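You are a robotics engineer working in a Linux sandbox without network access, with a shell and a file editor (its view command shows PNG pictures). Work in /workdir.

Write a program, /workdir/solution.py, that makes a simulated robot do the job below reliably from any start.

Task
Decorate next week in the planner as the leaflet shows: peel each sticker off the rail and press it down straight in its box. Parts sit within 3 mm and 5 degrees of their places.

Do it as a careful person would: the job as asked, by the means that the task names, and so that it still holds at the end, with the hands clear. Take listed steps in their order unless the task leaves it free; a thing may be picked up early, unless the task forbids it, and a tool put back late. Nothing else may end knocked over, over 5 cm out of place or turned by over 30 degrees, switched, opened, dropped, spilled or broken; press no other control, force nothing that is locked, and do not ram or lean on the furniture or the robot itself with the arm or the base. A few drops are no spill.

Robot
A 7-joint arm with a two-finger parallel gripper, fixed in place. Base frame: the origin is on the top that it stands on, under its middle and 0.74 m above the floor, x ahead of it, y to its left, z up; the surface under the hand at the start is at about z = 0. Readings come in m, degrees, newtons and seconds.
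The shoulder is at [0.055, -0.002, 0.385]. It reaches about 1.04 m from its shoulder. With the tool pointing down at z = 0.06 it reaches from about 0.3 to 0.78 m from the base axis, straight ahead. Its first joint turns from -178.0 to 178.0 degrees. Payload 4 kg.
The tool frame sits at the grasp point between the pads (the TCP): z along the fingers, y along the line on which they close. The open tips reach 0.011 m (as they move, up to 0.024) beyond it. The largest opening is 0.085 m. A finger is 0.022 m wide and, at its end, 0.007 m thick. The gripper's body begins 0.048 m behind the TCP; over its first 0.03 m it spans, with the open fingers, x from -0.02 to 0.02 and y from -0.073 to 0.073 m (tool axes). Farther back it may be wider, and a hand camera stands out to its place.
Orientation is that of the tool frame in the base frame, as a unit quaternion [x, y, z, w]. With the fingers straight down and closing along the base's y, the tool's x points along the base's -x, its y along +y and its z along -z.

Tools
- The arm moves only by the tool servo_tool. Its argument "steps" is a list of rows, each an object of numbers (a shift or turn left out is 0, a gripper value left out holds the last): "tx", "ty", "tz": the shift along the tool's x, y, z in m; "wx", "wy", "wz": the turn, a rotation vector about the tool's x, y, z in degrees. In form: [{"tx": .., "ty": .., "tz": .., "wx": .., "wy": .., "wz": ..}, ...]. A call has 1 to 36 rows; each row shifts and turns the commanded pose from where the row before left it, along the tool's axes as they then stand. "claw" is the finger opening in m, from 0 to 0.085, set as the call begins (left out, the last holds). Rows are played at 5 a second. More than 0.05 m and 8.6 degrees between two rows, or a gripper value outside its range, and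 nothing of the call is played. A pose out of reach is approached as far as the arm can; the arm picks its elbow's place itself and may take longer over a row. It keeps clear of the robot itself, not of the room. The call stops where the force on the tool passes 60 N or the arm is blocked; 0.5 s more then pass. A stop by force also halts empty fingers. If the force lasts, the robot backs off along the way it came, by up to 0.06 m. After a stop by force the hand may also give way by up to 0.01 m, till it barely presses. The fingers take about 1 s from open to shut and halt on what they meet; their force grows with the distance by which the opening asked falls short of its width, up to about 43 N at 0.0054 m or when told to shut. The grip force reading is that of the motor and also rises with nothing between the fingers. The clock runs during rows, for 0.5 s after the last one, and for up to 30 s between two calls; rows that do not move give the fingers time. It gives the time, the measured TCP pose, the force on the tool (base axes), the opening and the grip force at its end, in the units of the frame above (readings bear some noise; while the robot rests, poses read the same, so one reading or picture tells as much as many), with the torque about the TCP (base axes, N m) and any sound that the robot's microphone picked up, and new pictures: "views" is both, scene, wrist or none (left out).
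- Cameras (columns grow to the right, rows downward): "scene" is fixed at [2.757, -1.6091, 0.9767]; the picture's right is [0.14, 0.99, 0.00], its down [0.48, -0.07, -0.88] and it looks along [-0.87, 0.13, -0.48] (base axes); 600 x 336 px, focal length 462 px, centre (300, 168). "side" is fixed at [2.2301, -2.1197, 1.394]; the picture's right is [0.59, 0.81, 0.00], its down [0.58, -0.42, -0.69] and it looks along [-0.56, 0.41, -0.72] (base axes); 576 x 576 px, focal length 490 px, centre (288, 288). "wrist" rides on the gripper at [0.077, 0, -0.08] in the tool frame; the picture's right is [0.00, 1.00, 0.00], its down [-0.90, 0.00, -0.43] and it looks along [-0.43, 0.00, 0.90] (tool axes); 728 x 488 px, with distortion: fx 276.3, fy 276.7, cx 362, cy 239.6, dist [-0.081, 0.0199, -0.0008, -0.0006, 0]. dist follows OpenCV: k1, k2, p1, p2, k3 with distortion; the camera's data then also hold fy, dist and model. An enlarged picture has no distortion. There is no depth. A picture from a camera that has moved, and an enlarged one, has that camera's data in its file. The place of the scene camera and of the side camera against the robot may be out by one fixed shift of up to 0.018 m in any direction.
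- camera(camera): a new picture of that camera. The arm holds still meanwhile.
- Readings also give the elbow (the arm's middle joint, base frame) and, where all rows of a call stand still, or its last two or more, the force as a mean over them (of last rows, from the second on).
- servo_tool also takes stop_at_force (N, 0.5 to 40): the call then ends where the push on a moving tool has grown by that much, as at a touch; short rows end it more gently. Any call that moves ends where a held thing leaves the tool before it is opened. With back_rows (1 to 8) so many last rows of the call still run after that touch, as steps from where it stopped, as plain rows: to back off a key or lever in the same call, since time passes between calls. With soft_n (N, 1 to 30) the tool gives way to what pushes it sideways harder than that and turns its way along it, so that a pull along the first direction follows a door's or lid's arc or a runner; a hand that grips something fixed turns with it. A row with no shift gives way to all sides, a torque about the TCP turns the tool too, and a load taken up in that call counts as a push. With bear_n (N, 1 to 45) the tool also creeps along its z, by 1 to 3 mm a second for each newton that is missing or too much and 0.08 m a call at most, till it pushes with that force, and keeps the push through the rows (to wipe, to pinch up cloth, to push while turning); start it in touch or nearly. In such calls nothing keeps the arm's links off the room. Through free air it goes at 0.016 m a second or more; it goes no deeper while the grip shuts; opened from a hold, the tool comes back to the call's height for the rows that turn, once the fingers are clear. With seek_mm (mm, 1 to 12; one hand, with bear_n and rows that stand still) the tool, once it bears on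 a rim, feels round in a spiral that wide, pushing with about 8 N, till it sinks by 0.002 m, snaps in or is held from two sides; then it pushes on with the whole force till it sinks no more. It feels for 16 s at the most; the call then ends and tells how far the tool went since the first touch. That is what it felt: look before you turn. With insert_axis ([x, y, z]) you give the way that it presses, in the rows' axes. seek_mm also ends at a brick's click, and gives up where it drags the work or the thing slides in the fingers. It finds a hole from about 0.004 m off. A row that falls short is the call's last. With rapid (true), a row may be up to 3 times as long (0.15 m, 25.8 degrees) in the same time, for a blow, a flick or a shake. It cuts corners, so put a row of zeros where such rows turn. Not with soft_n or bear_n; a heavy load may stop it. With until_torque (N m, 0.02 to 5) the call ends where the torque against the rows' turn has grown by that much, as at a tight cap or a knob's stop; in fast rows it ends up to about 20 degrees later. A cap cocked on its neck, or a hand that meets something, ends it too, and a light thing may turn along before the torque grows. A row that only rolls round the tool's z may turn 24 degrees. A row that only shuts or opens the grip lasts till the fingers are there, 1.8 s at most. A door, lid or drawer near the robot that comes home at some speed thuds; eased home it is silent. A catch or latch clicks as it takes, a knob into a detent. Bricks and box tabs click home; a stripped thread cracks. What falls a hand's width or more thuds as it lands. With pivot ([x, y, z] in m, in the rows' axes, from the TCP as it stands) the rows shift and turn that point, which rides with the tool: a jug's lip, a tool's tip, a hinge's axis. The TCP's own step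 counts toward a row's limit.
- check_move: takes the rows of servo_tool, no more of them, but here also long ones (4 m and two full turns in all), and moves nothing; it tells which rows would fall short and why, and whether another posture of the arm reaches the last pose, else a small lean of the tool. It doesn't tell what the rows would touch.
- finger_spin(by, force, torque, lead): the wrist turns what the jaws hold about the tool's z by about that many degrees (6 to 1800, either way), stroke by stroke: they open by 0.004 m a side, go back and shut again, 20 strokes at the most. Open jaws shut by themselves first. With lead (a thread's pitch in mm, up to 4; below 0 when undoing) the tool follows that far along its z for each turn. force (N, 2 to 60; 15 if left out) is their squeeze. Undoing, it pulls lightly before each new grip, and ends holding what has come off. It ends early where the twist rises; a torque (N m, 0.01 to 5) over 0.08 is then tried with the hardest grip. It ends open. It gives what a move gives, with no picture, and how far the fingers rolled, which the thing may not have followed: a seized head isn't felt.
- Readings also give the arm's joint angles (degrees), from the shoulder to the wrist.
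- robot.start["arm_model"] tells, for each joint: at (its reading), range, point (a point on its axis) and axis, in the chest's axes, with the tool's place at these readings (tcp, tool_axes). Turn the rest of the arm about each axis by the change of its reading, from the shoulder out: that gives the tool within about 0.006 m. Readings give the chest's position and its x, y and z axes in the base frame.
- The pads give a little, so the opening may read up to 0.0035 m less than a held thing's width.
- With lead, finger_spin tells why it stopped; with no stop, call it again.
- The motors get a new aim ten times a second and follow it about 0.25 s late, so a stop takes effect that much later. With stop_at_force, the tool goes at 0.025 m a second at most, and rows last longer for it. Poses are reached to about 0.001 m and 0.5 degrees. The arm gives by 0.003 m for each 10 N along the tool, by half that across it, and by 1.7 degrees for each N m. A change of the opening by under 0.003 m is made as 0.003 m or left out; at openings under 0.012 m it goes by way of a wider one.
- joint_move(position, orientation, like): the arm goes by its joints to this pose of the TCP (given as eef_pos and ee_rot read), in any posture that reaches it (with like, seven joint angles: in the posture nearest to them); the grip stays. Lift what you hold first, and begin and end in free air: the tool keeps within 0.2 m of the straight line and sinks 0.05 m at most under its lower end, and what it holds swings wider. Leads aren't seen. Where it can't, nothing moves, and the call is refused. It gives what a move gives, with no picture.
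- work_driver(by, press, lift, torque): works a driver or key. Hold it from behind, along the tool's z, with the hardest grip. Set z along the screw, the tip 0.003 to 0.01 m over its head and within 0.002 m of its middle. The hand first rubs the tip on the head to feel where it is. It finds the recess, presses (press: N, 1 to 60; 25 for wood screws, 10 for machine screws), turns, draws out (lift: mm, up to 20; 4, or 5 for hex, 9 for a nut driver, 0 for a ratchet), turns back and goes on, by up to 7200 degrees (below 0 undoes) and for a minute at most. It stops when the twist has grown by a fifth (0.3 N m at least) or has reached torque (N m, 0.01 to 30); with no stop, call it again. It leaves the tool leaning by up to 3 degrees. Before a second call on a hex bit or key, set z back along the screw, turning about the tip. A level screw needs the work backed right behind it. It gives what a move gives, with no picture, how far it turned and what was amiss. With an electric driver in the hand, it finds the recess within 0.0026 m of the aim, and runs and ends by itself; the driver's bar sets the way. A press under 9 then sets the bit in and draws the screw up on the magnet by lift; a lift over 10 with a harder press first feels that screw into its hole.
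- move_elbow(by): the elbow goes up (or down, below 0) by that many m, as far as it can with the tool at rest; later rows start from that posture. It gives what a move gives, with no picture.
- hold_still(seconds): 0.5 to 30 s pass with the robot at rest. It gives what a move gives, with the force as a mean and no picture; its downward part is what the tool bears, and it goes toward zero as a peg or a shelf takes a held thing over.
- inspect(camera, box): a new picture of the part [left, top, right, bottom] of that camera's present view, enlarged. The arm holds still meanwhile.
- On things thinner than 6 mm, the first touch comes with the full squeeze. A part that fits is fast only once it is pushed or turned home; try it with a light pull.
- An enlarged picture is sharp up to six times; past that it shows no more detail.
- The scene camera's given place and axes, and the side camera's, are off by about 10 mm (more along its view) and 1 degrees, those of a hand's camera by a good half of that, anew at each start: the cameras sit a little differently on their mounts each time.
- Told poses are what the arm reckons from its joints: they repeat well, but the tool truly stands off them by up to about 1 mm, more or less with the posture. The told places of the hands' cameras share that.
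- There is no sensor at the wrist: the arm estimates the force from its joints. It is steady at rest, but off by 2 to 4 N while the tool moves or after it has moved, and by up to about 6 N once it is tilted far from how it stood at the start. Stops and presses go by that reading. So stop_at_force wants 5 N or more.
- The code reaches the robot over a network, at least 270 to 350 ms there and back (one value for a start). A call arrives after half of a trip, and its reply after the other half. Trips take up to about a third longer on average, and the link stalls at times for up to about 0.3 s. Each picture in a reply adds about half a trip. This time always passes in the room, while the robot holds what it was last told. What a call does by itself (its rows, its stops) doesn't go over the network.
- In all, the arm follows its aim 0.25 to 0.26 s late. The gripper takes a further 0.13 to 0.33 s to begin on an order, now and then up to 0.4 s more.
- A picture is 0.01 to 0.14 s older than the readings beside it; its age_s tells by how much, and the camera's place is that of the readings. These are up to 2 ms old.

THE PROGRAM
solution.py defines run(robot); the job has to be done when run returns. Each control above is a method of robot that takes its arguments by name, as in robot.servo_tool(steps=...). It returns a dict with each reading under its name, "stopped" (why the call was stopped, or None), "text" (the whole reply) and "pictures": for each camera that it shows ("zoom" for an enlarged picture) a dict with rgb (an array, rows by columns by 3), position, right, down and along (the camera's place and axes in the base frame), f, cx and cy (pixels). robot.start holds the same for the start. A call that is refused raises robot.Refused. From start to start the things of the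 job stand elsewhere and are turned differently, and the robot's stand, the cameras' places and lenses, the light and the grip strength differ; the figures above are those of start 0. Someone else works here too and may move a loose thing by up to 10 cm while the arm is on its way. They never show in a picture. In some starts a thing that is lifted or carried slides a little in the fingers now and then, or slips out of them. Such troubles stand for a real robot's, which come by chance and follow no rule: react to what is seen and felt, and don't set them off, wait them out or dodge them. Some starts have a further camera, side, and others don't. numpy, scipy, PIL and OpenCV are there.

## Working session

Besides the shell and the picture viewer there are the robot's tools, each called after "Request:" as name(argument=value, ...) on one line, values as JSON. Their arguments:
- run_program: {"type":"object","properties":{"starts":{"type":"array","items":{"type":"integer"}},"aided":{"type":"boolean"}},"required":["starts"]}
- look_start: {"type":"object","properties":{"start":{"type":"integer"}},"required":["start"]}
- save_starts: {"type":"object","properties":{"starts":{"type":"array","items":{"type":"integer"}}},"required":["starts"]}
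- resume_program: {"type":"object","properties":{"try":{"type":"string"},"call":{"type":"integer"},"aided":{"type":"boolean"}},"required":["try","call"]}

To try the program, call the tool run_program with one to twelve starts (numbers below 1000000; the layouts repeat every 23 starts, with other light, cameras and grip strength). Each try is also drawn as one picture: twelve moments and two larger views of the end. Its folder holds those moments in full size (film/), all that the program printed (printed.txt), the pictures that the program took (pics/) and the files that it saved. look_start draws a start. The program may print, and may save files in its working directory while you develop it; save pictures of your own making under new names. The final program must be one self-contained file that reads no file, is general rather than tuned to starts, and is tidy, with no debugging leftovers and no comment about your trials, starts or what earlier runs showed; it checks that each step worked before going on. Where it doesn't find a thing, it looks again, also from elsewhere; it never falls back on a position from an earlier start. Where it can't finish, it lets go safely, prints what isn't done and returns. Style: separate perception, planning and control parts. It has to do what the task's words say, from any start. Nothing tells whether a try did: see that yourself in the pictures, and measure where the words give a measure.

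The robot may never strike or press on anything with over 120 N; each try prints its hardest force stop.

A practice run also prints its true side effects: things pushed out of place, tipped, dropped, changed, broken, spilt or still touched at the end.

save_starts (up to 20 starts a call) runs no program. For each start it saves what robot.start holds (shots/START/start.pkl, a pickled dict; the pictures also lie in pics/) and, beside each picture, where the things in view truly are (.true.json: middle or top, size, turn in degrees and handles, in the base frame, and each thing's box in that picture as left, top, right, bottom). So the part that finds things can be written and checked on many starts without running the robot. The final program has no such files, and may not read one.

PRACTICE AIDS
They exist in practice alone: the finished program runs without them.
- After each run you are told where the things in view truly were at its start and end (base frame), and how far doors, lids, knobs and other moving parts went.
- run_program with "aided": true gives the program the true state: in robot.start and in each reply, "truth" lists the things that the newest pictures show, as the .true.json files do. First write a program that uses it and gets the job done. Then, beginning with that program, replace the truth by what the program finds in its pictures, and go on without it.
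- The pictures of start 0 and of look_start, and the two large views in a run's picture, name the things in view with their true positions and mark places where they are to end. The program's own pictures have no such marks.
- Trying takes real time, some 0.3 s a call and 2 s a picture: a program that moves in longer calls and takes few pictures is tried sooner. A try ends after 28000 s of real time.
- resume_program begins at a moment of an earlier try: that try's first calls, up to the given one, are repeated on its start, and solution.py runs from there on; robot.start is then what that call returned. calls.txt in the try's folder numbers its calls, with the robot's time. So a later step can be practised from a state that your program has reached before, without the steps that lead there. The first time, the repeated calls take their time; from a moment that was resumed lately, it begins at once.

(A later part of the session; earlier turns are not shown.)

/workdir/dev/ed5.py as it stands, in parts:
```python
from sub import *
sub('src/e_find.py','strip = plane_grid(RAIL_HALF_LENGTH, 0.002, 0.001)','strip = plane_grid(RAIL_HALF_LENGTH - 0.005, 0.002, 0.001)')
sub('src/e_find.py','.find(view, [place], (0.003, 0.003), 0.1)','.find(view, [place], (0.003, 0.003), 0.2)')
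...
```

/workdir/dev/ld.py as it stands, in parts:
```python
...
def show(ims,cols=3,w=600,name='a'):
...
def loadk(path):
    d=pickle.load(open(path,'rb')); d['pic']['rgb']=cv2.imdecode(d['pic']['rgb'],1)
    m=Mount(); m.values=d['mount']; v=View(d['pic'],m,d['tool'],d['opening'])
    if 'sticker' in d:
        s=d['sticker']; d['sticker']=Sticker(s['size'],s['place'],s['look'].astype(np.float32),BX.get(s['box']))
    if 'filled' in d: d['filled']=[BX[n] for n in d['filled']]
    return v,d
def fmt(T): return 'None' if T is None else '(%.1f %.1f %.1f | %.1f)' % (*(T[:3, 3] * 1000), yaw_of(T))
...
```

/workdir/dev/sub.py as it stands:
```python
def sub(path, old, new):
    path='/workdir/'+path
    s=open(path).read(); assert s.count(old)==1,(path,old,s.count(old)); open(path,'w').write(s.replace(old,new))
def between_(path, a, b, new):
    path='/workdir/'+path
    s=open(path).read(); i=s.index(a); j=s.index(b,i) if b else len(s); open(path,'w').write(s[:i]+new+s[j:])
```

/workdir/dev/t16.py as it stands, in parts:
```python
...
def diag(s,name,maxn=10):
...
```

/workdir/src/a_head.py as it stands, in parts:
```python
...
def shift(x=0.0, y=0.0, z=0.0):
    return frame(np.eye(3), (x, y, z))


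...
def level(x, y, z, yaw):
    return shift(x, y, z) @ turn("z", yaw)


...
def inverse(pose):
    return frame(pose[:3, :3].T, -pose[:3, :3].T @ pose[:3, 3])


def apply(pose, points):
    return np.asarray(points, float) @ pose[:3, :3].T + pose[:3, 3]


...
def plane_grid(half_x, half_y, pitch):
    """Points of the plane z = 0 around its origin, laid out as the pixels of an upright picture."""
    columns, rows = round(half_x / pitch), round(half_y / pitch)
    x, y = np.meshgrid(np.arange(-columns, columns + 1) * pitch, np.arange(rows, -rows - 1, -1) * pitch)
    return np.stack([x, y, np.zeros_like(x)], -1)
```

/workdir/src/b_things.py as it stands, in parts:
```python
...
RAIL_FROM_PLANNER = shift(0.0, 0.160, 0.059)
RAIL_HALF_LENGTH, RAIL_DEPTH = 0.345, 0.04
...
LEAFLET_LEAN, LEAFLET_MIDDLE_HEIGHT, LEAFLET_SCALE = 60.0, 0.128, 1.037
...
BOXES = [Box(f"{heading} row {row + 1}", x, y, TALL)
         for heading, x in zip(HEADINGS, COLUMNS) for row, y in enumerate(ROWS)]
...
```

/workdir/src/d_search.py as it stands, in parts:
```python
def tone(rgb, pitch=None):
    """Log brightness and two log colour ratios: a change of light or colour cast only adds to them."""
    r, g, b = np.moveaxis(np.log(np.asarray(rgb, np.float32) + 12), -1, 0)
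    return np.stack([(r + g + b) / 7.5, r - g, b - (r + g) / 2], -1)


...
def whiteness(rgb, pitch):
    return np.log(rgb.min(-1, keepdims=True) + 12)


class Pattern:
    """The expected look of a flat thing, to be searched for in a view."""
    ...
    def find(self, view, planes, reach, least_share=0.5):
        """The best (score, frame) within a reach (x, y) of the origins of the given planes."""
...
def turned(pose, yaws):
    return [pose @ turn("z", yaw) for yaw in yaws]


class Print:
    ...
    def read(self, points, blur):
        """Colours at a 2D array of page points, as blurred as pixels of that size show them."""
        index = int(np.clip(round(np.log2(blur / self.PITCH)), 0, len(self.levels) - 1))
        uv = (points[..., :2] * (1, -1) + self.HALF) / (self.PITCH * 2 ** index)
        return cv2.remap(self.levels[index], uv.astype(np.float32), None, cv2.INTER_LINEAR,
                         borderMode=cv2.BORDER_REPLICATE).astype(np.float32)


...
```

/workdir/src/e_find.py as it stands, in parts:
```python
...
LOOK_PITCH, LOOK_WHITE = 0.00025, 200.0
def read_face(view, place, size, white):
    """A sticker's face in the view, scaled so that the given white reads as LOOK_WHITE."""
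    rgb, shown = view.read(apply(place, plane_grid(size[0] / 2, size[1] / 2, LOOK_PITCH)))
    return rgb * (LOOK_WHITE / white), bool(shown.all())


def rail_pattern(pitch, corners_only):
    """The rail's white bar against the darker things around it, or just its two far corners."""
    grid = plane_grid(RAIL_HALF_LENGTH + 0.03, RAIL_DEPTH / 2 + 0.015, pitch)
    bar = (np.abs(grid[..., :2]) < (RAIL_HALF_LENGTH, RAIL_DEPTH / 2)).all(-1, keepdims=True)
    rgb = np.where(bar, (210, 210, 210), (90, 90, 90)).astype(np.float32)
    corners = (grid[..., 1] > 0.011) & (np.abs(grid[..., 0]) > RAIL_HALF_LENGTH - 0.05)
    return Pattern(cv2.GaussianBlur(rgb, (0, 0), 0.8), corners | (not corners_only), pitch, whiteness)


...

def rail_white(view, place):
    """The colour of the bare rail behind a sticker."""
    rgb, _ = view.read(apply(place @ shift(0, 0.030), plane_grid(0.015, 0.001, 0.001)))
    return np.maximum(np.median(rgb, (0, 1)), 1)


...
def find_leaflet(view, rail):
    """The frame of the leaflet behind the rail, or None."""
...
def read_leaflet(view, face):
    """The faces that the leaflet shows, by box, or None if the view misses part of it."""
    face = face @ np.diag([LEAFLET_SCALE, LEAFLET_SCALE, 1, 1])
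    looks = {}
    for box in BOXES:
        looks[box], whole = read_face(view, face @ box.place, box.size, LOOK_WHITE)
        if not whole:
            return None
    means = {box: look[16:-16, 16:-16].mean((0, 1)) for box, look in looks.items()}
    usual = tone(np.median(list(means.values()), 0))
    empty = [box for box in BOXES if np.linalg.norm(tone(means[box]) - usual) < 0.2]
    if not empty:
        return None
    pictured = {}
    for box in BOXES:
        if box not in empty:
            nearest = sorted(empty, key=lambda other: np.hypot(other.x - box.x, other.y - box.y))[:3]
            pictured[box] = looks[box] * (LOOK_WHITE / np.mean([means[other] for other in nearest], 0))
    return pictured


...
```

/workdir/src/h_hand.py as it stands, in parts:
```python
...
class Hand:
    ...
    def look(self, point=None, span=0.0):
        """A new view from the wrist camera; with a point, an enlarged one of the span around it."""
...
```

```bash
cd /workdir; cat dev/harness.py; cat dev/ld.py dev/sub.py dev/lg.sh src/build.sh; cat tmp/x.py
```

```text
# ---- dev harness
import pickle, time as _time, traceback
np.set_printoptions(precision=2, suppress=True, linewidth=170)
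_LOG = open("log.txt", "w"); _CALLS = open("mycalls.txt", "w"); _S = dict(n=0, truth={}, pics=0, job=None, t=0, name='', t0=_time.time(), fresh=set())
def log(*a): print('[%d %.0fs]' % (_S['n'], _S['t']), *a, file=_LOG, flush=True)
def fmt(T): return 'None' if T is None else '(%.1f %.1f %.1f | %.1f)' % (*(T[:3, 3] * 1000), yaw_of(T))
_STD = ('time', 'eef_pos', 'ee_rot', 'wrist_force', 'mean force', 'moment', 'finger_gap', 'gripper_force', 'joint angles', 'elbow', "joints allow a turn about the tool's z of", 'chest position', 'chest axes')
class _Proxy:
    def __init__(s, r):
        s.r = r; s.start = r.start; s.Refused = r.Refused; s.note(r.start)
    def note(s, rep):
        _S['t'] = rep.get('time', _S['t'])
        if rep.get('truth'):
            _S['fresh'] = {t['name'] for t in rep['truth']}
            for t in rep['truth']: _S['truth'][t['name']] = t
    def __getattr__(s, k):
        f = getattr(s.r, k)
        def g(**kw):
            _S['n'] += 1; t0, c0 = _time.time(), _time.process_time()
            try: rep = f(**kw)
            except s.Refused as e:
                log('REFUSED', k, str(e)[:200]); raise
            s.note(rep); print(_S['n'], k, len(kw.get('steps', [])), 'sim %.1f' % _S['t'], 'at %.1f took %.1f cpu %.1f' % (t0 - _S['t0'], _time.time() - t0, c0), rep.get('eef_pos'), rep.get('wrist_force'), rep.get('finger_gap'), (rep.get('stopped') or '')[:50], file=_CALLS, flush=True)
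            st = rep.get('stopped')
            if st and 'as much as was asked' not in st: log('STOP', k, st[:90], rep.get('wrist_force'))
            odd = [l for l in rep.get('text', '').split('\n') if l and l.split(':')[0] not in _STD and k not in ('camera', 'inspect') and not l.startswith('stopped')]
            if odd: log('TEXT', k, ' | '.join(odd)[:200])
            return rep
        return g
def true_page():
    t = _S['truth'].get('open weekly planner')
    if t: return level(*t['centre'][:2], 0.02, t['yaw'])
_NAMES = {'SAT row 3': 'blue', 'MON row 2': 'yellow', 'WED row 3': 'green', 'THU row 2': 'black', 'NOTES row 1': 'teal', 'SUN row 2': 'red', 'FRI row 1': 'pink', 'TUE row 1': 'brown', 'SAT-SUN strip': 'purple', 'MON-TUE strip': 'orange'}
def true_of(sticker):
    for n, t in _S['truth'].items():
        if sticker.box and n.startswith(_NAMES.get(sticker.box.name, '?')) and n in _S['fresh']: return t
def true_err(sticker):
    t, P = true_of(sticker), true_page()
    if t is None or P is None: return ''
    return 'TRUE ' + fmt(inverse(P @ sticker.box.place) @ level(*t['centre'], t['yaw'])) + ' tilt %g z %s' % (t['tilt'], np.round(np.array(t['foot_top_z']) * 1000))
def wrap(owner, name, after=None, before=None):
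    f = owner[name] if isinstance(owner, dict) else getattr(owner, name)
    def g(*a, **k):
        if before: before(*a, **k)
        r = f(*a, **k)
        if after: after(r, *a, **k)
        return r
    if isinstance(owner, dict): owner[name] = g
    else: setattr(owner, name, g)
G = globals()
_view_init = View.__init__
def _vi(s, picture, mount=None, tool=None, opening=0.0):
    _view_init(s, picture, mount, tool, opening); s.picture, s.opening, s.n = picture, opening, _S['n']
View.__init__ = _vi
def keep(view, tag, **extra):
    pic = dict(view.picture); pic['rgb'] = cv2.imencode('.png', pic['rgb'])[1]
    pickle.dump(dict(pic=pic, tool=view.tool, opening=view.opening, mount=view.mount.values, truth=[_S['truth'][n] for n in _S['fresh']], **extra), open('%03d_%s.pkl' % (view.n, tag), 'wb'))
def sd(s): return dict(size=s.size, place=s.place, look=s.look.astype(np.float16), box=s.box and s.box.name)
wrap(G, 'guess_planner', lambda r, *a: log('guess %.2f' % r[0], fmt(r[1])))
wrap(G, 'spot_planner', lambda r, v, *a: (log('spot', fmt(r), 'true', fmt(true_page())), keep(v, 'spot')))
wrap(G, 'find_planner', lambda r, v, g, *a: (log(' planner', fmt(r[0]), r[1] and len(r[1].rays)), r[0] is None and keep(v, 'noplanner', guess=g)))
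wrap(G, 'calibrate', lambda r, *a: log('calib', r[0] * 1000, fmt(r[1]), 'misfit %.1f' % (r[2] * 1000)))
wrap(G, 'find_rail', lambda r, v, g: log('rail at', fmt(None if r is None else inverse(g) @ r), _S['face']))
wrap(G, 'find_leaflet', lambda r, v, p: (log('leaflet', fmt(None if r is None else inverse(p) @ r), _S['face']), keep(v, 'leaflet', rail=p)))
wrap(G, 'read_leaflet', lambda r, *a: log('read', r and len(r)))
wrap(G, 'find_stickers', lambda r, v, p: (log('rail', ' '.join('%.1f/%.1f/%.1f' % (s.place[0, 3] * 1000, s.place[1, 3] * 1000, yaw_of(s.place)) for s in r)), keep(v, 'rail', rail=p)))
wrap(G, 'assign_boxes', lambda r, s, p: log('assign', [_NAMES.get(k.box and k.box.name) for k in s], 'left', [b.name for b in r][:3]))
wrap(G, 'plan_sticker', lambda p, *a: log('plan', p and '%d/%d side %d tilts %d/%d' % (yaw_of(p.hold.strip), p.hold.skew, np.sign((inverse(turn('z', -p.hold.skew)) @ p.hold.grip)[0, 0]), p.pick_tilt, p.lay_tilt), p and np.round(p.posture)))
wrap(G, 'find_on_rail', lambda r, v, p, s: (log('on rail', fmt(None if r[0] is None else inverse(p @ s.place) @ r[0])), keep(v, 'onrail', rail=p, sticker=sd(s))))
wrap(Pattern, 'find', lambda r, *a: _S.update(face='%.2f' % r[0]))
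wrap(G, 'track_planner', lambda r, v, p, f: (_S.update(fit=fmt(None if r is None else inverse(p @ f[-1].place) @ r @ f[-1].place) + ' ' + _S['face']), (r is None or apart(r, p)[0] > 0.002) and log('track', _S['fit']), r is None and keep(v, 'notrack', page=p, filled=[b.name for b in f])))
wrap(G, 'is_on_rail', lambda r, v, p, s: (log('still', r, _S['face']), r or keep(v, 'still', place=p, sticker=sd(s))))
def _oib(r, v, p, s, part=None, slope=None):
    tag = 'lies' if part is None else 'hover' if slope is not None else 'seat%d' % round(v.opening * 1000)
    t = true_of(s); h = _S['job'].hand
    tr = '' if t is None else 'T' + fmt(inverse(p @ s.box.place) @ level(*t['centre'], t['yaw'])) + ' t%g z%d' % (t['tilt'], t['foot_top_z'][1] * 1000 - 19.5)
    log(tag, _S['face'], fmt(r), tr, 'pg', _S['fit'], 'lag %.1f' % ((h.pose[2, 3] - h.aim[2, 3]) * 1000), true_err(s) if part is None else '')
    keep(v, tag, page=p, sticker=sd(s), filled=[b.name for b in _S['job'].filled], hold=part and (yaw_of(part.__self__.strip), part.__self__.skew))
wrap(G, 'offset_in_box', _oib)
wrap(Job, 'peel', lambda r, j, *a: log('peeled gap', j.hand.opening), lambda j, s, *a: log('=====', _NAMES.get(s.box.name), 'real %.0f' % (_time.time() - _S['t0'])))
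wrap(Hand, 'press', lambda r, h, g, f: _S.setdefault('pr', []).append('%.1f/%.1f/%.0f' % ((h.pose[2, 3] - g[-1][2, 3]) * 1000, (h.pose[2, 3] - h.aim[2, 3]) * 1000, h.reading['wrist_force'][2])))
wrap(Job, 'press_down', lambda *a: log('presses', ' '.join(_S.pop('pr', []))))
wrap(Trouble, '__init__', before=lambda s, m: log('TROUBLE', m))
wrap(Job, '__init__', lambda r, j, *a: _S.update(job=j))
CAP = 1e9
def _cap(j, *a):
    if _time.time() - _S['t0'] > CAP: raise Trouble('time cap')
wrap(Job, 'make_fast', lambda r, j, *a: _cap(j))
_run = run
def run(robot):
    try: _run(_Proxy(robot))
    except Exception:
        log(traceback.format_exc()); print(traceback.format_exc()[-400:])
    log('end real %.0f' % (_time.time() - _S['t0']))
import glob,pickle,sys,os,time
for _f in sorted(glob.glob('/workdir/src/[a-y]_*.py')): exec(compile(open(_f).read(),_f,'exec'))
np.set_printoptions(precision=4, suppress=True, linewidth=170)
def loadv(path,mount=None,opening=0.0):
    d=pickle.load(open(path,'rb'))
    tool=frame(Rotation.from_quat(d['ee_rot']).as_matrix(),d['eef_pos'])
    v=View(d['pic'],mount,tool,d.get('gap',opening)); v.truth=d.get('truth'); return v
def show(ims,cols=3,w=600,name='a'):
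    out=[]
    for im in ims:
        im=np.clip(im,0,255).astype(np.uint8)
        if im.ndim==2: im=np.dstack([im]*3)
        out.append(cv2.resize(im,(w,max(1,int(im.shape[0]*w/im.shape[1]))),interpolation=cv2.INTER_AREA if w<im.shape[1] else cv2.INTER_LINEAR))
    h=max(i.shape[0] for i in out); out=[cv2.copyMakeBorder(i,0,h-i.shape[0]+2,0,2,0) for i in out]
    while len(out)%cols: out.append(out[0]*0)
    cv2.imwrite(f'/workdir/pics/{name}.png',np.vstack([np.hstack(out[i:i+cols]) for i in range(0,len(out),cols)])[:,:,::-1])
BX={b.name:b for b in BOXES}
def loadk(path):
    d=pickle.load(open(path,'rb')); d['pic']['rgb']=cv2.imdecode(d['pic']['rgb'],1)
    m=Mount(); m.values=d['mount']; v=View(d['pic'],m,d['tool'],d['opening'])
    if 'sticker' in d:
        s=d['sticker']; d['sticker']=Sticker(s['size'],s['place'],s['look'].astype(np.float32),BX.get(s['box']))
    if 'filled' in d: d['filled']=[BX[n] for n in d['filled']]
    return v,d
def fmt(T): return 'None' if T is None else '(%.1f %.1f %.1f | %.1f)' % (*(T[:3, 3] * 1000), yaw_of(T))
import json
_CAM=frame(np.column_stack([(0,1,0),(-0.9026,0,-0.4305),(-0.4305,0,0.9026)]),(0.077,0,-0.08))
def loadp(path,mount,opening=0.0):
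    j=json.load(open(path+'.json')); j['rgb']=cv2.imread(path+'.png')[:,:,::-1]
    m=Mount(); m.values=mount
    v=View(j,m); return View(j,m,v.told@inverse(_CAM),opening)
def overlay(v,P,marks=None):
    im=v.rgb.copy(); im[v.clear==0]=im[v.clear==0]*0.6+np.array([90,0,0])
    if marks is not None:
        for p,n in zip(v.pixels(apply(P,marks.points)),marks.normals): cv2.circle(im,tuple(np.round(p).astype(int)),2,(0,200,0) if n[0] else (255,0,255),-1)
    return im
def sub(path, old, new):
    path='/workdir/'+path
    s=open(path).read(); assert s.count(old)==1,(path,old,s.count(old)); open(path,'w').write(s.replace(old,new))
def between_(path, a, b, new):
    path='/workdir/'+path
    s=open(path).read(); i=s.index(a); j=s.index(b,i) if b else len(s); open(path,'w').write(s[:i]+new+s[j:])
#!/bin/bash
sed -n '/=====/,$p' $1/log.txt | grep -v "still True\|peeled gap\|guess\| planner (\|\] rail \|assign\|\] spot\|on rail (" | sed 's/tilt /t/; s/^\[\([0-9]*\) [0-9]*s\]/\1/; s/-0\.0\b/0/g; s/\b0\.0\b/0/g; s/\.0\b//g; s/\. / /g; s/\.\]/]/g; s/ tilts / /; s/ | / /g; s/  */ /g; s/ TRUE.*//; s/ pg (\([^ ]*\) \([^ ]*\) [^)]*)/ pg \1 \2/' | cut -c1-130
#!/bin/bash
# build.sh [dev] [extra.py]
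cd /workdir; cat src/[a-y]_*.py > solution.py
if [ "$1" = dev ]; then cat dev/harness.py >> solution.py; [ -n "$2" ] && cat $2 >> solution.py; fi
python3 -m py_compile solution.py && wc -l solution.py
CAP = 1200
```

```bash
cd /workdir; for s in 7 5 2; do echo == $s; head -45 runs/028_start$s/log.txt | cut -c1-170 | sed '/=====/,$d'; done; ls runs/028_start7/*.pkl | tr '\n' ' ' | sed 's/runs.028_start7.//g'
```

```text
== 7
[0 0s] guess 0.91 (544.0 444.0 20.0 | 0.0)
[0 0s] guess 0.72 (532.0 408.0 20.0 | 0.0)
[0 0s] guess 0.91 (556.0 408.0 20.0 | 0.0)
[3 8s] guess 0.93 (544.0 408.0 20.0 | 0.0)
[3 8s]  planner (538.5 403.9 23.0 | 179.8) 66
[3 8s] spot (538.5 403.9 23.0 | 179.8) true (530.0 402.0 20.0 | -180.0)
[3 8s] rail at (-6.0 2.0 0.0 | -0.0) 0.77
[5 12s]  planner (538.2 405.2 21.0 | 179.8) 137
[7 16s]  planner (534.1 408.7 21.4 | 179.8) 113
[9 23s]  planner (533.0 394.4 20.1 | 179.8) 103
[11 27s]  planner (537.8 399.9 22.1 | 179.8) 120
[13 33s]  planner (538.6 404.7 22.9 | 179.7) 148
[13 33s] calib [-6.43  3.51  3.05  5.12 -1.47 -1.29] (531.1 401.9 20.5 | 179.8) misfit 0.6
[16 38s] guess 0.96 (531.0 397.9 20.0 | 0.0)
[16 38s]  planner (531.4 402.7 21.1 | 179.8) 136
[16 38s] spot (531.4 402.7 21.1 | 179.8) true (530.0 402.0 20.0 | -180.0)
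[16 38s] rail at (-1.9 -0.0 0.0 | -0.0) 0.83
[18 42s]  planner (531.8 402.1 20.8 | 179.8) 146
[20 46s] leaflet (-105.6 234.3 48.5 | 20.0) 0.81
[20 46s] read 9
[22 53s] rail -313.8/3.1/0.3 -254.2/2.9/-1.5 -171.8/2.0/-0.0 -90.7/3.5/-0.0 -29.7/3.7/-0.0 31.5/3.5/0.3 90.7/3.3/-0.3
[22 53s] assign ['blue', 'yellow', 'purple', 'green', 'black', 'pink', 'red'] left ['TUE row 1', 'MON-TUE strip']
[24 58s] rail -90.7/4.5/-0.6 -29.5/4.5/-0.3 31.7/4.1/0.3 90.6/4.0/-0.3 174.0/2.5/-0.3 255.0/4.0/0.3 315.3/4.0/-1.8
[24 58s] assign ['blue', 'yellow', 'purple', 'green', 'black', None, 'red', 'orange', 'pink', 'brown'] left []
[26 62s] guess 0.96 (531.6 398.1 20.0 | 0.0)
[26 62s]  planner (531.5 402.5 21.4 | 179.8) 132
[26 62s] spot (531.5 402.5 21.4 | 179.8) true (530.0 402.0 20.0 | -180.0)
[26 62s] rail at (-2.0 0.0 0.0 | -0.0) 0.83
[28 67s]  planner (531.7 402.2 20.7 | 179.7) 146
[30 71s] leaflet (-105.6 234.3 48.5 | 20.0) 0.82
[30 71s] read 9
[32 78s] rail -313.3/3.3/1.2 -253.7/2.6/-0.6 -171.7/2.0/0.0 -90.5/3.7/0.0 -29.5/3.5/0.0 31.5/3.5/0.0 90.6/3.3/-0.3
[32 78s] assign ['blue', 'yellow', 'purple', 'green', 'black', 'pink', 'red'] left ['TUE row 1', 'MON-TUE strip']
[34 83s] rail -91.0/4.5/-0.6 -29.7/4.5/0.6 31.3/3.8/-1.2 90.7/4.0/-0.6 173.5/2.3/-0.3 255.0/3.8/0.0 315.3/3.8/-1.5
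[34 83s] assign ['blue', 'yellow', 'purple', 'green', 'black', None, 'red', 'orange', 'pink', 'brown'] left []
[36 87s] guess 0.96 (531.5 398.2 20.0 | 0.0)
[36 87s]  planner (531.6 402.5 21.0 | 179.8) 138
[36 87s] spot (531.6 402.5 21.0 | 179.8) true (530.0 402.0 20.0 | -180.0)
[36 87s] rail at (-1.9 -0.0 0.0 | -0.0) 0.83
[38 92s]  planner (531.6 402.0 20.9 | 179.7) 145
[40 96s] leaflet (-103.7 234.2 48.5 | 20.0) 0.86
[40 96s] read 9
[42 102s] rail -313.7/2.8/0.3 -253.4/2.5/-1.2 -171.7/1.8/0.0 -90.5/3.3/0.3 -29.5/3.5/0.0 31.5/3.3/0.0 91.0/3.2/-0.9
[42 102s] assign ['blue', 'yellow', 'purple', 'green', 'black', 'pink', 'red'] left ['TUE row 1', 'MON-TUE strip']
[44 107s] rail -172.2/3.0/0.0 -91.2/4.5/-0.9 -29.8/4.5/0.6 31.0/4.2/0.0 90.3/4.0/-0.9 173.7/2.3/0.0 255.0/4.0/0.0 315.2/4.0/-1.2
== 5
[0 0s] guess 0.94 (520.0 -336.0 20.0 | 0.0)
[0 0s] guess 0.65 (520.0 -336.0 20.0 | 0.0)
[0 0s] guess 0.94 (520.0 -372.0 20.0 | 0.0)
[3 8s] guess 0.92 (508.0 -360.0 20.0 | 0.0)
[3 8s]  planner (513.0 -359.5 23.9 | 0.6) 145
[3 8s] spot (513.0 -359.5 23.9 | 0.6) true (520.0 -352.0 20.0 | 0.0)
[3 8s] rail at (2.1 0.9 0.0 | 0.2) 0.72
[5 14s]  planner (513.1 -358.3 21.2 | 0.6) 143
[8 20s]  planner (517.8 -360.2 20.2 | 0.6) 117
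[11 26s]  planner (524.7 -357.3 23.3 | 0.6) 98
[13 32s]  planner (525.9 -352.2 23.0 | 0.6) 121
[15 36s]  planner (523.3 -345.6 19.8 | 0.6) 142
[15 36s] calib [-4.97  5.36  2.98 -0.93 -3.68  7.52] (518.2 -352.0 21.0 | 0.1) misfit 0.5
[18 40s] guess 0.94 (518.1 -348.0 20.0 | 0.0)
[18 40s]  planner (517.1 -352.2 21.2 | 0.1) 141
[18 40s] spot (517.1 -352.2 21.2 | 0.1) true (520.0 -352.0 20.0 | 0.0)
[18 40s] rail at (44.2 5.1 0.0 | 0.8) 0.59
[20 45s]  planner (518.1 -352.0 21.1 | 0.2) 144
[24 57s] leaflet (-16.7 154.7 48.0 | -4.0) 0.74
[24 57s] read 10
[28 73s] rail -298.5/2.3/-0.6 -217.0/0.5/-0.6 -135.7/0.8/0.3 -74.9/0.2/-0.9 -13.8/-0.9/-0.6
[28 73s] assign ['yellow', 'purple', 'green', 'black', 'teal'] left ['TUE row 1', 'FRI row 1', 'SAT row 3']
[30 77s] rail -135.9/-0.3/-1.5 -74.6/-1.0/-1.2
[30 77s] assign ['yellow', 'purple', 'green', 'black', 'teal'] left ['TUE row 1', 'FRI row 1', 'SAT row 3']
[32 79s] rail -299.9/1.0/-3.0 -217.6/-0.5/-0.9 -136.1/-0.2/-1.2 -75.0/-0.8/-0.6 -13.9/-1.8/-0.9
[32 79s] assign ['yellow', 'purple', 'green', 'black', 'teal'] left ['TUE row 1', 'FRI row 1', 'SAT row 3']
[34 83s] rail 
[34 83s] assign ['yellow', 'purple', 'green', 'black', 'teal'] left ['TUE row 1', 'FRI row 1', 'SAT row 3']
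[37 88s] rail -298.2/2.6/-1.5 -216.7/1.2/-0.9 -135.5/1.5/-0.9 -74.8/0.7/-1.5 -13.8/-0.2/-0.6 45.4/-1.1/-1.8
[37 88s] assign ['yellow', 'purple', 'green', 'black', 'teal', 'red'] left ['TUE row 1', 'FRI row 1', 'SAT row 3']
[39 93s] guess 0.94 (518.0 -348.0 20.0 | 0.0)
[39 93s]  planner (517.2 -351.9 21.3 | 0.1) 145
[39 93s] spot (517.2 -351.9 21.3 | 0.1) true (520.0 -352.0 20.0 | 0.0)
[39 93s] rail at (42.3 4.9 0.0 | 1.0) 0.61
[41 97s]  planner (518.1 -352.2 21.2 | 0.1) 146
[43 101s] leaflet (-18.6 156.4 48.0 | -4.0) 0.81
[43 101s] read 10
[45 107s] rail -296.0/3.5/-1.5 -214.7/1.3/-1.5 -133.3/1.5/-0.9 -72.4/0.3/-1.5 -11.4/-0.5/-0.6
[45 107s] assign ['yellow', 'purple', 'green', 'black', 'teal'] left ['TUE row 1', 'FRI row 1', 'SAT row 3']
[47 111s] rail -133.9/-0.2/-1.2 -72.5/-1.0/-0.6
[47 111s] assign ['yellow', 'purple', 'green', 'black', 'teal'] left ['TUE row 1', 'FRI row 1', 'SAT row 3']
[49 114s] rail -298.4/2.3/-3.0 -215.8/0.5/-1.2 -133.8/0.3/0.0 -73.1/-0.5/-1.5
[49 114s] assign ['yellow', 'purple', 'green', 'black', 'teal'] left ['TUE row 1', 'FRI row 1', 'SAT row 3']
[51 117s] rail 
[51 117s] assign ['yellow', 'purple', 'green', 'black', 'teal'] left ['TUE row 1', 'FRI row 1', 'SAT row 3']
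== 2
[0 0s] guess 0.46 (244.2 40.5 20.0 | 12.0)
[0 0s] guess 0.83 (335.9 413.0 20.0 | 48.0)
[0 0s] guess 0.92 (335.7 394.2 20.0 | 42.0)
[3 6s] guess 0.91 (336.6 411.2 20.0 | 42.0)
[3 6s]  planner (343.8 406.8 15.8 | 44.7) 136
[3 6s] spot (343.8 406.8 15.8 | 44.7) true (334.0 402.0 20.0 | 45.0)
[3 6s] rail at (4.7 -6.7 0.0 | -0.6) 0.85
[6 13s]  planner (343.7 407.0 17.8 | 44.8) 142
[9 19s]  planner (335.2 412.6 15.8 | 44.7) 128
[11 23s]  planner (331.2 411.3 14.9 | 44.8) 102
[13 28s]  planner (342.6 403.2 14.1 | 44.7) 134
[15 32s]  planner (342.4 406.6 14.8 | 44.9) 138
[15 32s] calib [-8.24 -1.24 -4.45  1.99 -4.2  -3.71] (334.0 402.8 20.4 | 44.9) misfit 0.4
[18 36s] guess 0.90 (329.8 404.3 20.0 | 42.0)
[18 36s]  planner (333.7 402.4 20.6 | 45.0) 129
[18 36s] spot (333.7 402.4 20.6 | 45.0) true (334.0 402.0 20.0 | 45.0)
[18 36s] rail at (1.0 0.0 0.0 | -0.0) 0.89
[20 41s]  planner (334.3 402.5 20.5 | 44.9) 145
[22 46s] leaflet (-9.0 178.5 46.8 | -1.0) 0.85
[22 46s] read None
[24 52s] leaflet (-9.0 178.5 46.8 | -1.0) 0.84
[24 52s] read 9
[26 60s] rail -316.7/2.5/0.6 -255.5/2.3/0.3 -174.5/1.5/-0.0 -93.2/2.7/-0.3 -32.0/2.6/0.3 29.0/2.5/-0.0 88.1/2.3/-0.0 171.0/0.6/-0.6 252.3/2.7/0.3
[26 60s] assign ['blue', 'yellow', 'purple', 'green', 'black', None, 'red', 'orange', 'pink'] left ['TUE row 1']
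[29 66s] rail -174.5/2.0/-0.0 -93.5/3.5/-0.3 -32.2/3.5/-0.6 28.9/3.3/0.3 88.2/3.0/-0.0 170.8/1.7/-0.0 252.2/3.2/-0.0 312.7/3.0/-1.2
[29 66s] assign ['blue', 'yellow', 'purple', 'green', 'black', None, 'red', 'orange', 'pink', 'brown'] left []
[31 70s] guess 0.90 (330.1 404.1 20.0 | 42.0)
[31 70s]  planner (333.9 402.5 20.4 | 44.9) 133
[31 70s] spot (333.9 402.5 20.4 | 44.9) true (334.0 402.0 20.0 | 45.0)
[31 70s] rail at (1.0 0.0 0.0 | -0.0) 0.89
[33 75s]  planner (334.3 402.5 20.5 | 44.9) 148
[35 79s] leaflet (-10.0 178.5 46.8 | -1.0) 0.84
[35 79s] read 9
[37 86s] rail -316.8/2.3/-0.0 -256.0/2.0/-0.3 -174.8/1.2/-0.0 -93.5/2.5/-0.0 -32.5/2.6/-0.0 28.7/2.5/-0.0 87.8/2.3/0.3 170.7/1.0/-0.0 252.0/2.7/0.6
[37 86s] assign ['blue', 'yellow', 'purple', 'green', 'black', None, 'red', 'orange', 'pink'] left ['TUE row 1']
[40 93s] rail -174.8/1.7/-0.0 -93.7/3.2/-0.6 -32.5/3.3/0.9 28.5/3.0/-0.6 88.0/2.8/1.2 170.7/1.7/0.3 251.8/3.2/-0.0 312.2/3.2/-0.9
[40 93s] assign ['blue', 'yellow', 'purple', 'green', 'black', None, 'red', 'orange', 'pink', 'brown'] left []
[42 97s] guess 0.90 (330.1 404.1 20.0 | 42.0)
[42 97s]  planner (333.5 402.3 20.7 | 44.9) 131
[42 97s] spot (333.5 402.3 20.7 | 44.9) true (334.0 402.0 20.0 | 45.0)
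[42 97s] rail at (1.0 -0.0 0.0 | -0.0) 0.89
[44 101s]  planner (334.2 402.5 20.3 | 44.9) 147
[46 106s] leaflet (-9.0 178.5 46.8 | -1.0) 0.83
[46 106s] read 9
[48 113s] rail -316.3/2.0/0.9 -254.6/1.8/1.2 -174.2/1.0/-0.0 -93.0/2.3/-0.3 -31.8/2.5/-0.0 29.2/2.3/-0.0 88.6/2.2/0.3 171.3/0.8/0.3
003_spot.pkl 016_spot.pkl 020_leaflet.pkl 022_rail.pkl 024_rail.pkl 026_spot.pkl 030_leaflet.pkl 032_rail.pkl 034_rail.pkl 036_spot.pkl 040_leaflet.pkl 042_rail.pkl 044_rail.pkl 048_onrail.pkl 065_hover.pkl 072_spot.pkl 082_notrack.pkl 092_spot.pkl 102_notrack.pkl 112_spot.pkl 122_notrack.pkl 
```

```bash
cd /workdir/dev; cat > t40.py <<'E'
from ld import *
ims=[]
for f in ['028_start5/018_spot','028_start5/028_rail','028_start7/020_leaflet','028_start2/024_leaflet']:
    v,d=loadk('/workdir/runs/'+f+'.pkl'); ims.append(v.rgb)
show(ims,2,728)
E
python3 t40.py
```

```text
(no output)
```

View /workdir/pics/a.png

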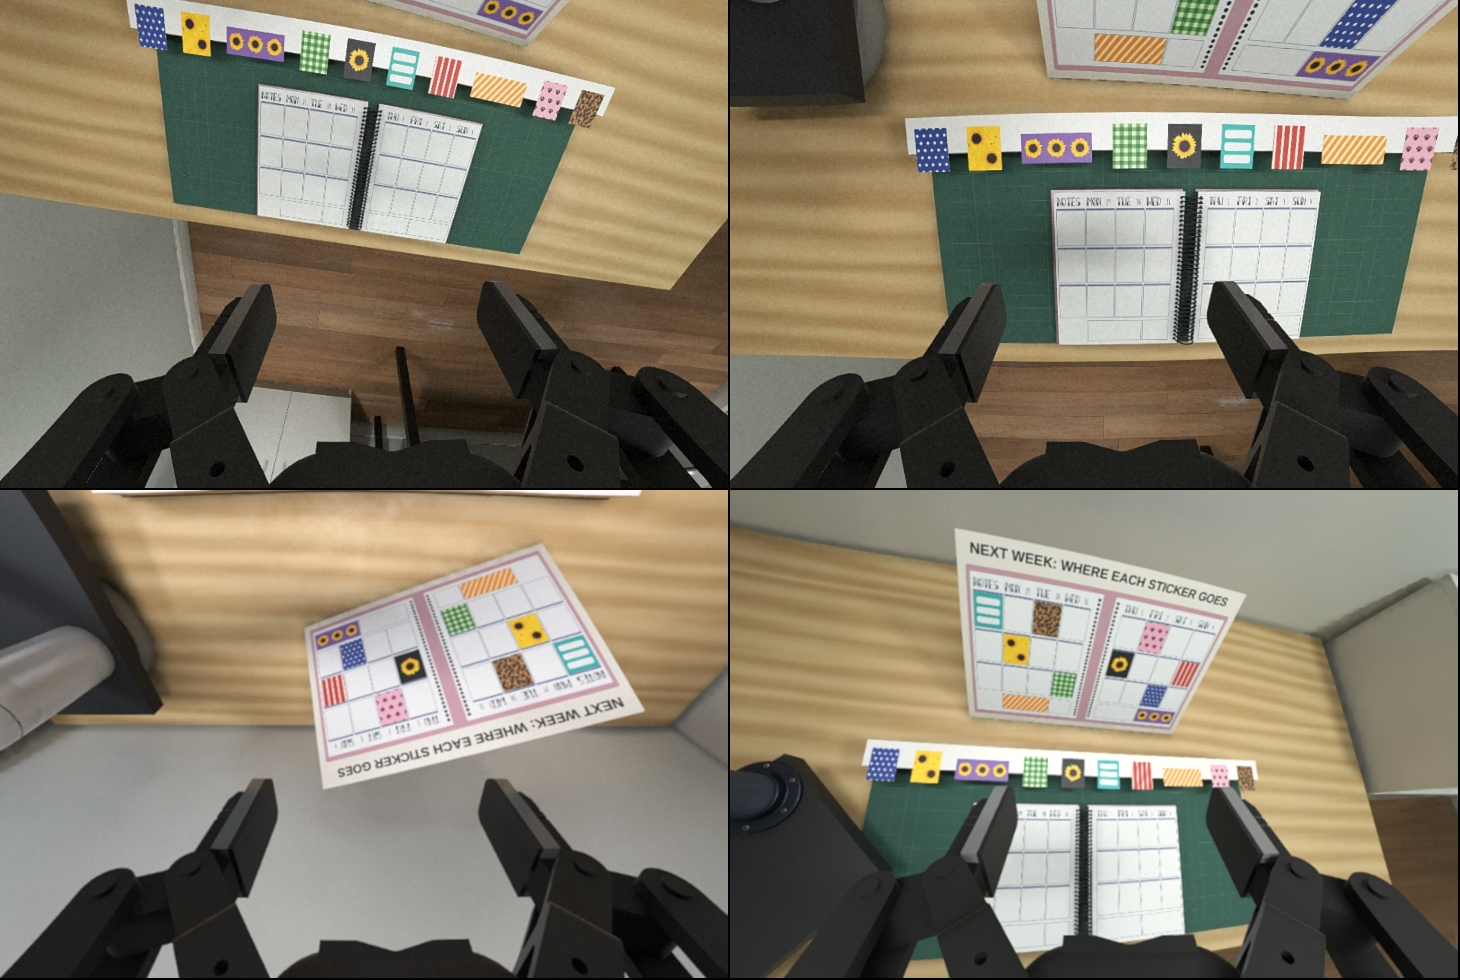

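```bash
cd /workdir/dev; ls ../runs/*/*_spot.pkl | wc -l; ls ../runs/*/*_leaflet.pkl | wc -l; cat > t41.py <<'E'
from ld import *
for f in sorted(glob.glob('/workdir/runs/*/*_leaflet.pkl')):
    v,d=loadk(f)
    rail=d['rail'] if 'rail' in d else d['page']@RAIL_FROM_PLANNER
    face=find_leaflet(v,rail)
    if face is None: print(f[14:],'none'); continue
    face = face @ np.diag([LEAFLET_SCALE, LEAFLET_SCALE, 1, 1])
    looks={b:read_face(v,face@b.place,b.size,LOOK_WHITE)[0][16:-16,16:-16] for b in BOXES}
    means={b:l.mean((0,1)) for b,l in looks.items()}
    usual=tone(np.median(list(means.values()),0))
    a=np.sort([np.linalg.norm(tone(m)-usual) for m in means.values()])
    b=np.sort([np.linalg.norm(tone(cv2.GaussianBlur(l,(0,0),4))-usual,axis=-1).mean() for l in looks.values()])
    c=np.sort([np.percentile(np.linalg.norm(tone(cv2.GaussianBlur(l,(0,0),4))-usual,axis=-1),70) for l in looks.values()])
    print(f[14:],'%.2f %.2f | %.2f %.2f | %.2f %.2f'%(a[-11],a[-10],b[-11],b[-10],c[-11],c[-10]))
E
python3 t41.py
```

```text
76
24
018_start0/015_leaflet.pkl 0.09 0.22 | 0.09 0.25 | 0.09 0.26
019_start0/015_leaflet.pkl 0.09 0.22 | 0.09 0.26 | 0.09 0.26
020_start0/015_leaflet.pkl 0.09 0.22 | 0.09 0.25 | 0.09 0.26
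022_start1/017_leaflet.pkl 0.10 0.26 | 0.10 0.27 | 0.10 0.26
022_start16/017_leaflet.pkl 0.04 0.23 | 0.04 0.27 | 0.04 0.27
022_start3/017_leaflet.pkl 0.10 0.20 | 0.10 0.26 | 0.11 0.32
022_start5/019_leaflet.pkl 0.07 0.22 | 0.07 0.27 | 0.07 0.28
028_start0/020_leaflet.pkl 0.09 0.22 | 0.09 0.25 | 0.09 0.26
028_start1/020_leaflet.pkl 0.10 0.25 | 0.10 0.27 | 0.10 0.26
028_start16/022_leaflet.pkl 0.04 0.23 | 0.04 0.27 | 0.04 0.27
028_start18/024_leaflet.pkl 0.03 0.21 | 0.03 0.28 | 0.03 0.27
028_start18/026_leaflet.pkl 0.03 0.22 | 0.03 0.28 | 0.03 0.27
028_start18/044_leaflet.pkl 0.03 0.21 | 0.03 0.26 | 0.03 0.27
028_start19/021_leaflet.pkl 0.11 0.23 | 0.11 0.26 | 0.11 0.26
028_start2/022_leaflet.pkl 0.03 0.19 | 0.03 0.22 | 0.03 0.29
028_start2/024_leaflet.pkl 0.03 0.18 | 0.03 0.21 | 0.03 0.29
028_start2/035_leaflet.pkl 0.03 0.18 | 0.03 0.21 | 0.03 0.29
028_start2/046_leaflet.pkl 0.03 0.18 | 0.03 0.20 | 0.03 0.28
028_start5/024_leaflet.pkl 0.09 0.24 | 0.09 0.26 | 0.09 0.26
028_start5/043_leaflet.pkl 0.02 0.21 | 0.02 0.26 | 0.02 0.29
028_start5/059_leaflet.pkl 0.02 0.20 | 0.02 0.23 | 0.03 0.30
028_start7/020_leaflet.pkl 0.06 0.19 | 0.06 0.22 | 0.06 0.26
028_start7/030_leaflet.pkl 0.04 0.19 | 0.04 0.21 | 0.04 0.25
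028_start7/040_leaflet.pkl 0.02 0.19 | 0.02 0.20 | 0.02 0.26
```

```bash
cd /workdir/dev; cat > e1.py <<'E'
from sub import *
sub('src/e_find.py','''    means = {box: look[16:-16, 16:-16].mean((0, 1)) for box, look in looks.items()}
    usual = tone(np.median(list(means.values()), 0))
    empty = [box for box in BOXES if np.linalg.norm(tone(means[box]) - usual) < 0.2]
''','''    insides = {box: cv2.GaussianBlur(look[16:-16, 16:-16], (0, 0), 4) for box, look in looks.items()}
    means = {box: inside.mean((0, 1)) for box, inside in insides.items()}
    usual = tone(np.median(list(means.values()), 0))
    empty = [box for box in BOXES if np.percentile(np.linalg.norm(tone(insides[box]) - usual, axis=-1), 70) < 0.165]
''')
between_('src/e_find.py','def rail_pattern','def rail_white','''def rail_pattern(pitch, part):
    """The rail's white bar against the darker things around it; part(x, y) tells what of it to go by."""
    grid = plane_grid(RAIL_HALF_LENGTH + 0.03, RAIL_DEPTH / 2 + 0.015, pitch)
    bar = (np.abs(grid[..., :2]) < (RAIL_HALF_LENGTH, RAIL_DEPTH / 2)).all(-1, keepdims=True)
    rgb = np.where(bar, (210, 210, 210), (90, 90, 90)).astype(np.float32)
    return Pattern(cv2.GaussianBlur(rgb, (0, 0), 0.8), part(np.abs(grid[..., 0]), grid[..., 1]), pitch, whiteness)


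def find_rail(view, guess):
    """The rail's frame near a guess, or None unless the view shows both of its ends."""
    stages = [(0.004, lambda x, y: x >= 0, range(-20, 21), (0.13, 0.12), 0.35),  # the whole bar
              (0.001, lambda x, y: y > 0.011, np.arange(-2, 2.1, 0.2), (0.002, 0.012), 0.5),  # its far edge
              (0.001, lambda x, y: (y > 0.011) & (x > RAIL_HALF_LENGTH - 0.03), [0], (0.08, 0.001), 0.5)]  # its far corners
    middle = guess @ shift(0, RAIL_DEPTH / 2)
    for pitch, part, yaws, reach, least in stages:
        score, middle = rail_pattern(pitch, part).find(view, turned(middle, yaws), reach, 0.7)
        if score < least:
            return None
    return middle @ shift(0, -RAIL_DEPTH / 2)


''')
E
python3 e1.py; cat > t42.py <<'E'
from ld import *
sc=[]
_f=Pattern.find
def f(*a,**k):
    r=_f(*a,**k); sc.append(round(r[0],2)); return r
Pattern.find=f
for fn in sorted(glob.glob('/workdir/runs/*/*_spot.pkl')):
    v,d=loadk(fn)
    t=[t for t in d['truth'] if t['name']=='open weekly planner']
    if not t: continue
    P=level(*t[0]['centre'][:2],0.02,t[0]['yaw']); sc.clear()
    r=find_rail(v,P@RAIL_FROM_PLANNER)
    print(fn[14:-9],'cal' if d['mount'].any() else '   ',fmt(None if r is None else inverse(P@RAIL_FROM_PLANNER)@r),sc)
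E
python3 t42.py
```

```text
018_start0/003     (0.0 -2.0 0.0 | -0.0) [0.53, 0.95, 0.86]
019_start0/003     (0.0 -2.0 0.0 | -0.0) [0.52, 0.95, 0.86]
020_start0/003     (0.0 -2.0 0.0 | -0.0) [0.52, 0.95, 0.86]
022_start1/003     None [0.45, 0.48]
022_start1/062 cal (-3.1 -1.0 0.0 | -0.2) [0.54, 0.9, 0.75]
022_start1/281 cal (-3.1 -1.0 0.0 | -0.2) [0.69, 0.9, 0.76]
022_start16/003     (1.0 -2.0 0.0 | -0.0) [0.47, 0.84, 0.94]
022_start16/025 cal (0.1 -1.2 0.0 | -0.0) [0.49, 0.83, 0.93]
022_start16/034 cal (1.0 -1.0 0.0 | -0.0) [0.48, 0.83, 0.94]
022_start16/142 cal (1.9 -0.3 0.0 | -0.2) [0.55, 0.79, 0.86]
022_start16/266 cal (4.6 -0.2 0.0 | -1.0) [0.61, 0.92, 0.87]
022_start16/305 cal (4.7 0.9 0.0 | -1.0) [0.64, 0.92, 0.87]
022_start16/337 cal (3.7 0.9 0.0 | -1.0) [0.66, 0.92, 0.93]
022_start16/369 cal (6.0 2.0 0.0 | -0.0) [0.67, 0.86, 0.87]
022_start16/375 cal (6.0 2.0 0.0 | -0.0) [0.67, 0.86, 0.87]
022_start16/381 cal (6.1 1.9 0.0 | -0.0) [0.67, 0.92, 0.87]
022_start16/387 cal (6.1 1.9 0.0 | -0.0) [0.67, 0.92, 0.87]
022_start16/393 cal (6.0 2.0 0.0 | -0.0) [0.67, 0.92, 0.87]
022_start3/003     (-8.8 0.9 0.0 | 0.4) [0.54, 0.86, 0.66]
022_start3/066 cal (-2.1 1.0 0.0 | -0.2) [0.57, 0.9, 0.74]
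022_start3/200 cal (-3.5 -2.9 0.0 | -1.2) [0.67, 0.9, 0.74]
022_start3/221 cal (-2.4 -2.0 0.0 | -1.0) [0.68, 0.91, 0.76]
022_start3/328 cal (-7.0 -4.0 0.0 | -0.0) [0.72, 0.91, 0.77]
022_start3/374 cal (-8.4 -3.9 0.0 | -1.0) [0.74, 0.91, 0.76]
022_start3/410 cal (-5.9 -5.8 0.0 | -2.0) [0.75, 0.91, 0.75]
022_start3/429 cal (-5.9 -4.8 0.0 | -2.0) [0.74, 0.92, 0.77]
022_start3/448 cal (-5.9 -4.8 0.0 | -2.0) [0.75, 0.92, 0.77]
022_start5/003     None [0.45, -1.0]
022_start5/287 cal (-0.6 2.0 0.0 | 1.2) [0.72, 0.86, 0.68]
022_start5/302 cal (-0.6 2.0 0.0 | 1.2) [0.71, 0.85, 0.68]
022_start5/362 cal (4.7 1.2 0.0 | 2.2) [0.75, 0.87, 0.69]
022_start5/380 cal (6.7 1.2 0.0 | 2.2) [0.75, 0.87, 0.7]
022_start5/398 cal (5.8 0.2 0.0 | 2.2) [0.75, 0.87, 0.7]
028_start0/003     (0.0 -2.0 0.0 | -0.0) [0.53, 0.95, 0.86]
028_start0/016 cal (0.0 1.0 0.0 | -0.0) [0.52, 0.96, 0.88]
028_start0/050 cal (0.0 1.0 0.0 | -0.0) [0.57, 0.96, 0.88]
028_start0/076 cal (0.0 1.0 0.0 | -0.0) [0.56, 0.95, 0.88]
028_start0/128 cal (0.0 0.0 0.0 | -0.0) [0.56, 0.96, 0.89]
028_start1/003     None [0.45, 0.24]
028_start1/016 cal (-3.1 -2.0 0.0 | -0.2) [0.51, 0.93, 0.79]
028_start1/055 cal (-3.1 -1.0 0.0 | -0.2) [0.56, 0.93, 0.79]
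028_start1/075 cal (-3.1 -1.0 0.0 | -0.2) [0.56, 0.93, 0.79]
028_start1/095 cal (-3.1 -1.0 0.0 | -0.2) [0.56, 0.94, 0.79]
028_start16/003     (1.0 -2.0 0.0 | -0.0) [0.47, 0.84, 0.94]
028_start16/017 cal (2.0 -1.2 0.0 | -0.0) [0.44, 0.8, 0.81]
028_start16/170 cal (1.0 1.0 0.0 | -0.0) [0.55, 0.86, 0.95]
028_start16/207 cal (0.0 1.0 0.0 | -0.0) [0.55, 0.85, 0.95]
028_start16/246 cal (-1.0 1.0 0.0 | -0.0) [0.54, 0.85, 0.96]
028_start18/003     None [0.44, -1.0]
028_start18/019 cal None [0.52, 0.83, 0.49]
028_start18/040 cal (0.0 1.0 0.0 | -0.0) [0.51, 0.93, 0.75]
028_start18/146 cal (6.5 6.8 0.0 | -2.0) [0.52, 0.81, 0.95]
028_start18/174 cal (7.5 6.7 0.0 | -2.0) [0.51, 0.8, 0.94]
028_start18/202 cal (7.5 6.7 0.0 | -2.0) [0.52, 0.81, 0.95]
028_start19/004     None [0.43, -1.0]
028_start19/017 cal (0.1 1.0 0.0 | 0.2) [0.52, 0.95, 0.87]
028_start19/058 cal (0.1 0.0 0.0 | 0.2) [0.57, 0.96, 0.87]
028_start19/088 cal (0.1 1.0 0.0 | 0.2) [0.57, 0.95, 0.87]
028_start19/126 cal (0.1 1.0 0.0 | 0.2) [0.57, 0.96, 0.87]
028_start2/003     None [0.53, 0.71, -1.0]
028_start2/018 cal (1.0 -0.0 0.0 | -0.0) [0.56, 0.96, 0.86]
028_start2/031 cal (1.1 -0.0 0.0 | 0.0) [0.56, 0.96, 0.86]
028_start2/042 cal (1.0 -0.0 0.0 | -0.0) [0.56, 0.96, 0.86]
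028_start5/003     None [0.45, -1.0]
028_start5/018 cal None [0.53, 0.84, 0.47]
028_start5/039 cal None [0.52, 0.84, 0.47]
028_start5/055 cal None [0.53, 0.84, 0.49]
028_start5/247 cal None [0.69, 0.86, 0.41]
028_start5/304 cal None [0.69, 0.85, 0.41]
028_start7/003     None [0.49, 0.14]
028_start7/016 cal (-3.0 0.0 0.0 | -0.2) [0.57, 0.94, 0.81]
028_start7/026 cal (-3.0 0.0 0.0 | -0.2) [0.56, 0.93, 0.8]
028_start7/036 cal (-3.0 0.0 0.0 | -0.2) [0.57, 0.93, 0.8]
028_start7/072 cal (-3.1 0.0 0.0 | -0.2) [0.6, 0.93, 0.8]
028_start7/092 cal (-3.1 0.0 0.0 | -0.2) [0.6, 0.93, 0.8]
028_start7/112 cal (-3.1 0.0 0.0 | -0.2) [0.6, 0.93, 0.8]
```

```bash
cd /workdir/dev; cat > t43.py <<'E'
from ld import *
ims=[]
for f in ['028_start5/018','028_start18/019','028_start1/003','028_start7/003','028_start19/004','028_start2/003','028_start0/016']:
    v,d=loadk('/workdir/runs/'+f+'_spot.pkl')
    t=[t for t in d['truth'] if t['name']=='open weekly planner']
    P=level(*t[0]['centre'][:2],0.02,t[0]['yaw'])
    rgb,sh=v.read(apply(P@RAIL_FROM_PLANNER@shift(0,0.02),plane_grid(0.45,0.07,0.001)))
    rgb[~sh]=(90,0,0)
    cv2.rectangle(rgb,(450-345,50),(450+345,90),(255,0,255),1)
    ims.append(rgb); ims.append((whiteness(rgb,0)[...,0]-3)*100)
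show(ims,2,760)
E
python3 t43.py
```

```text
(no output)
```

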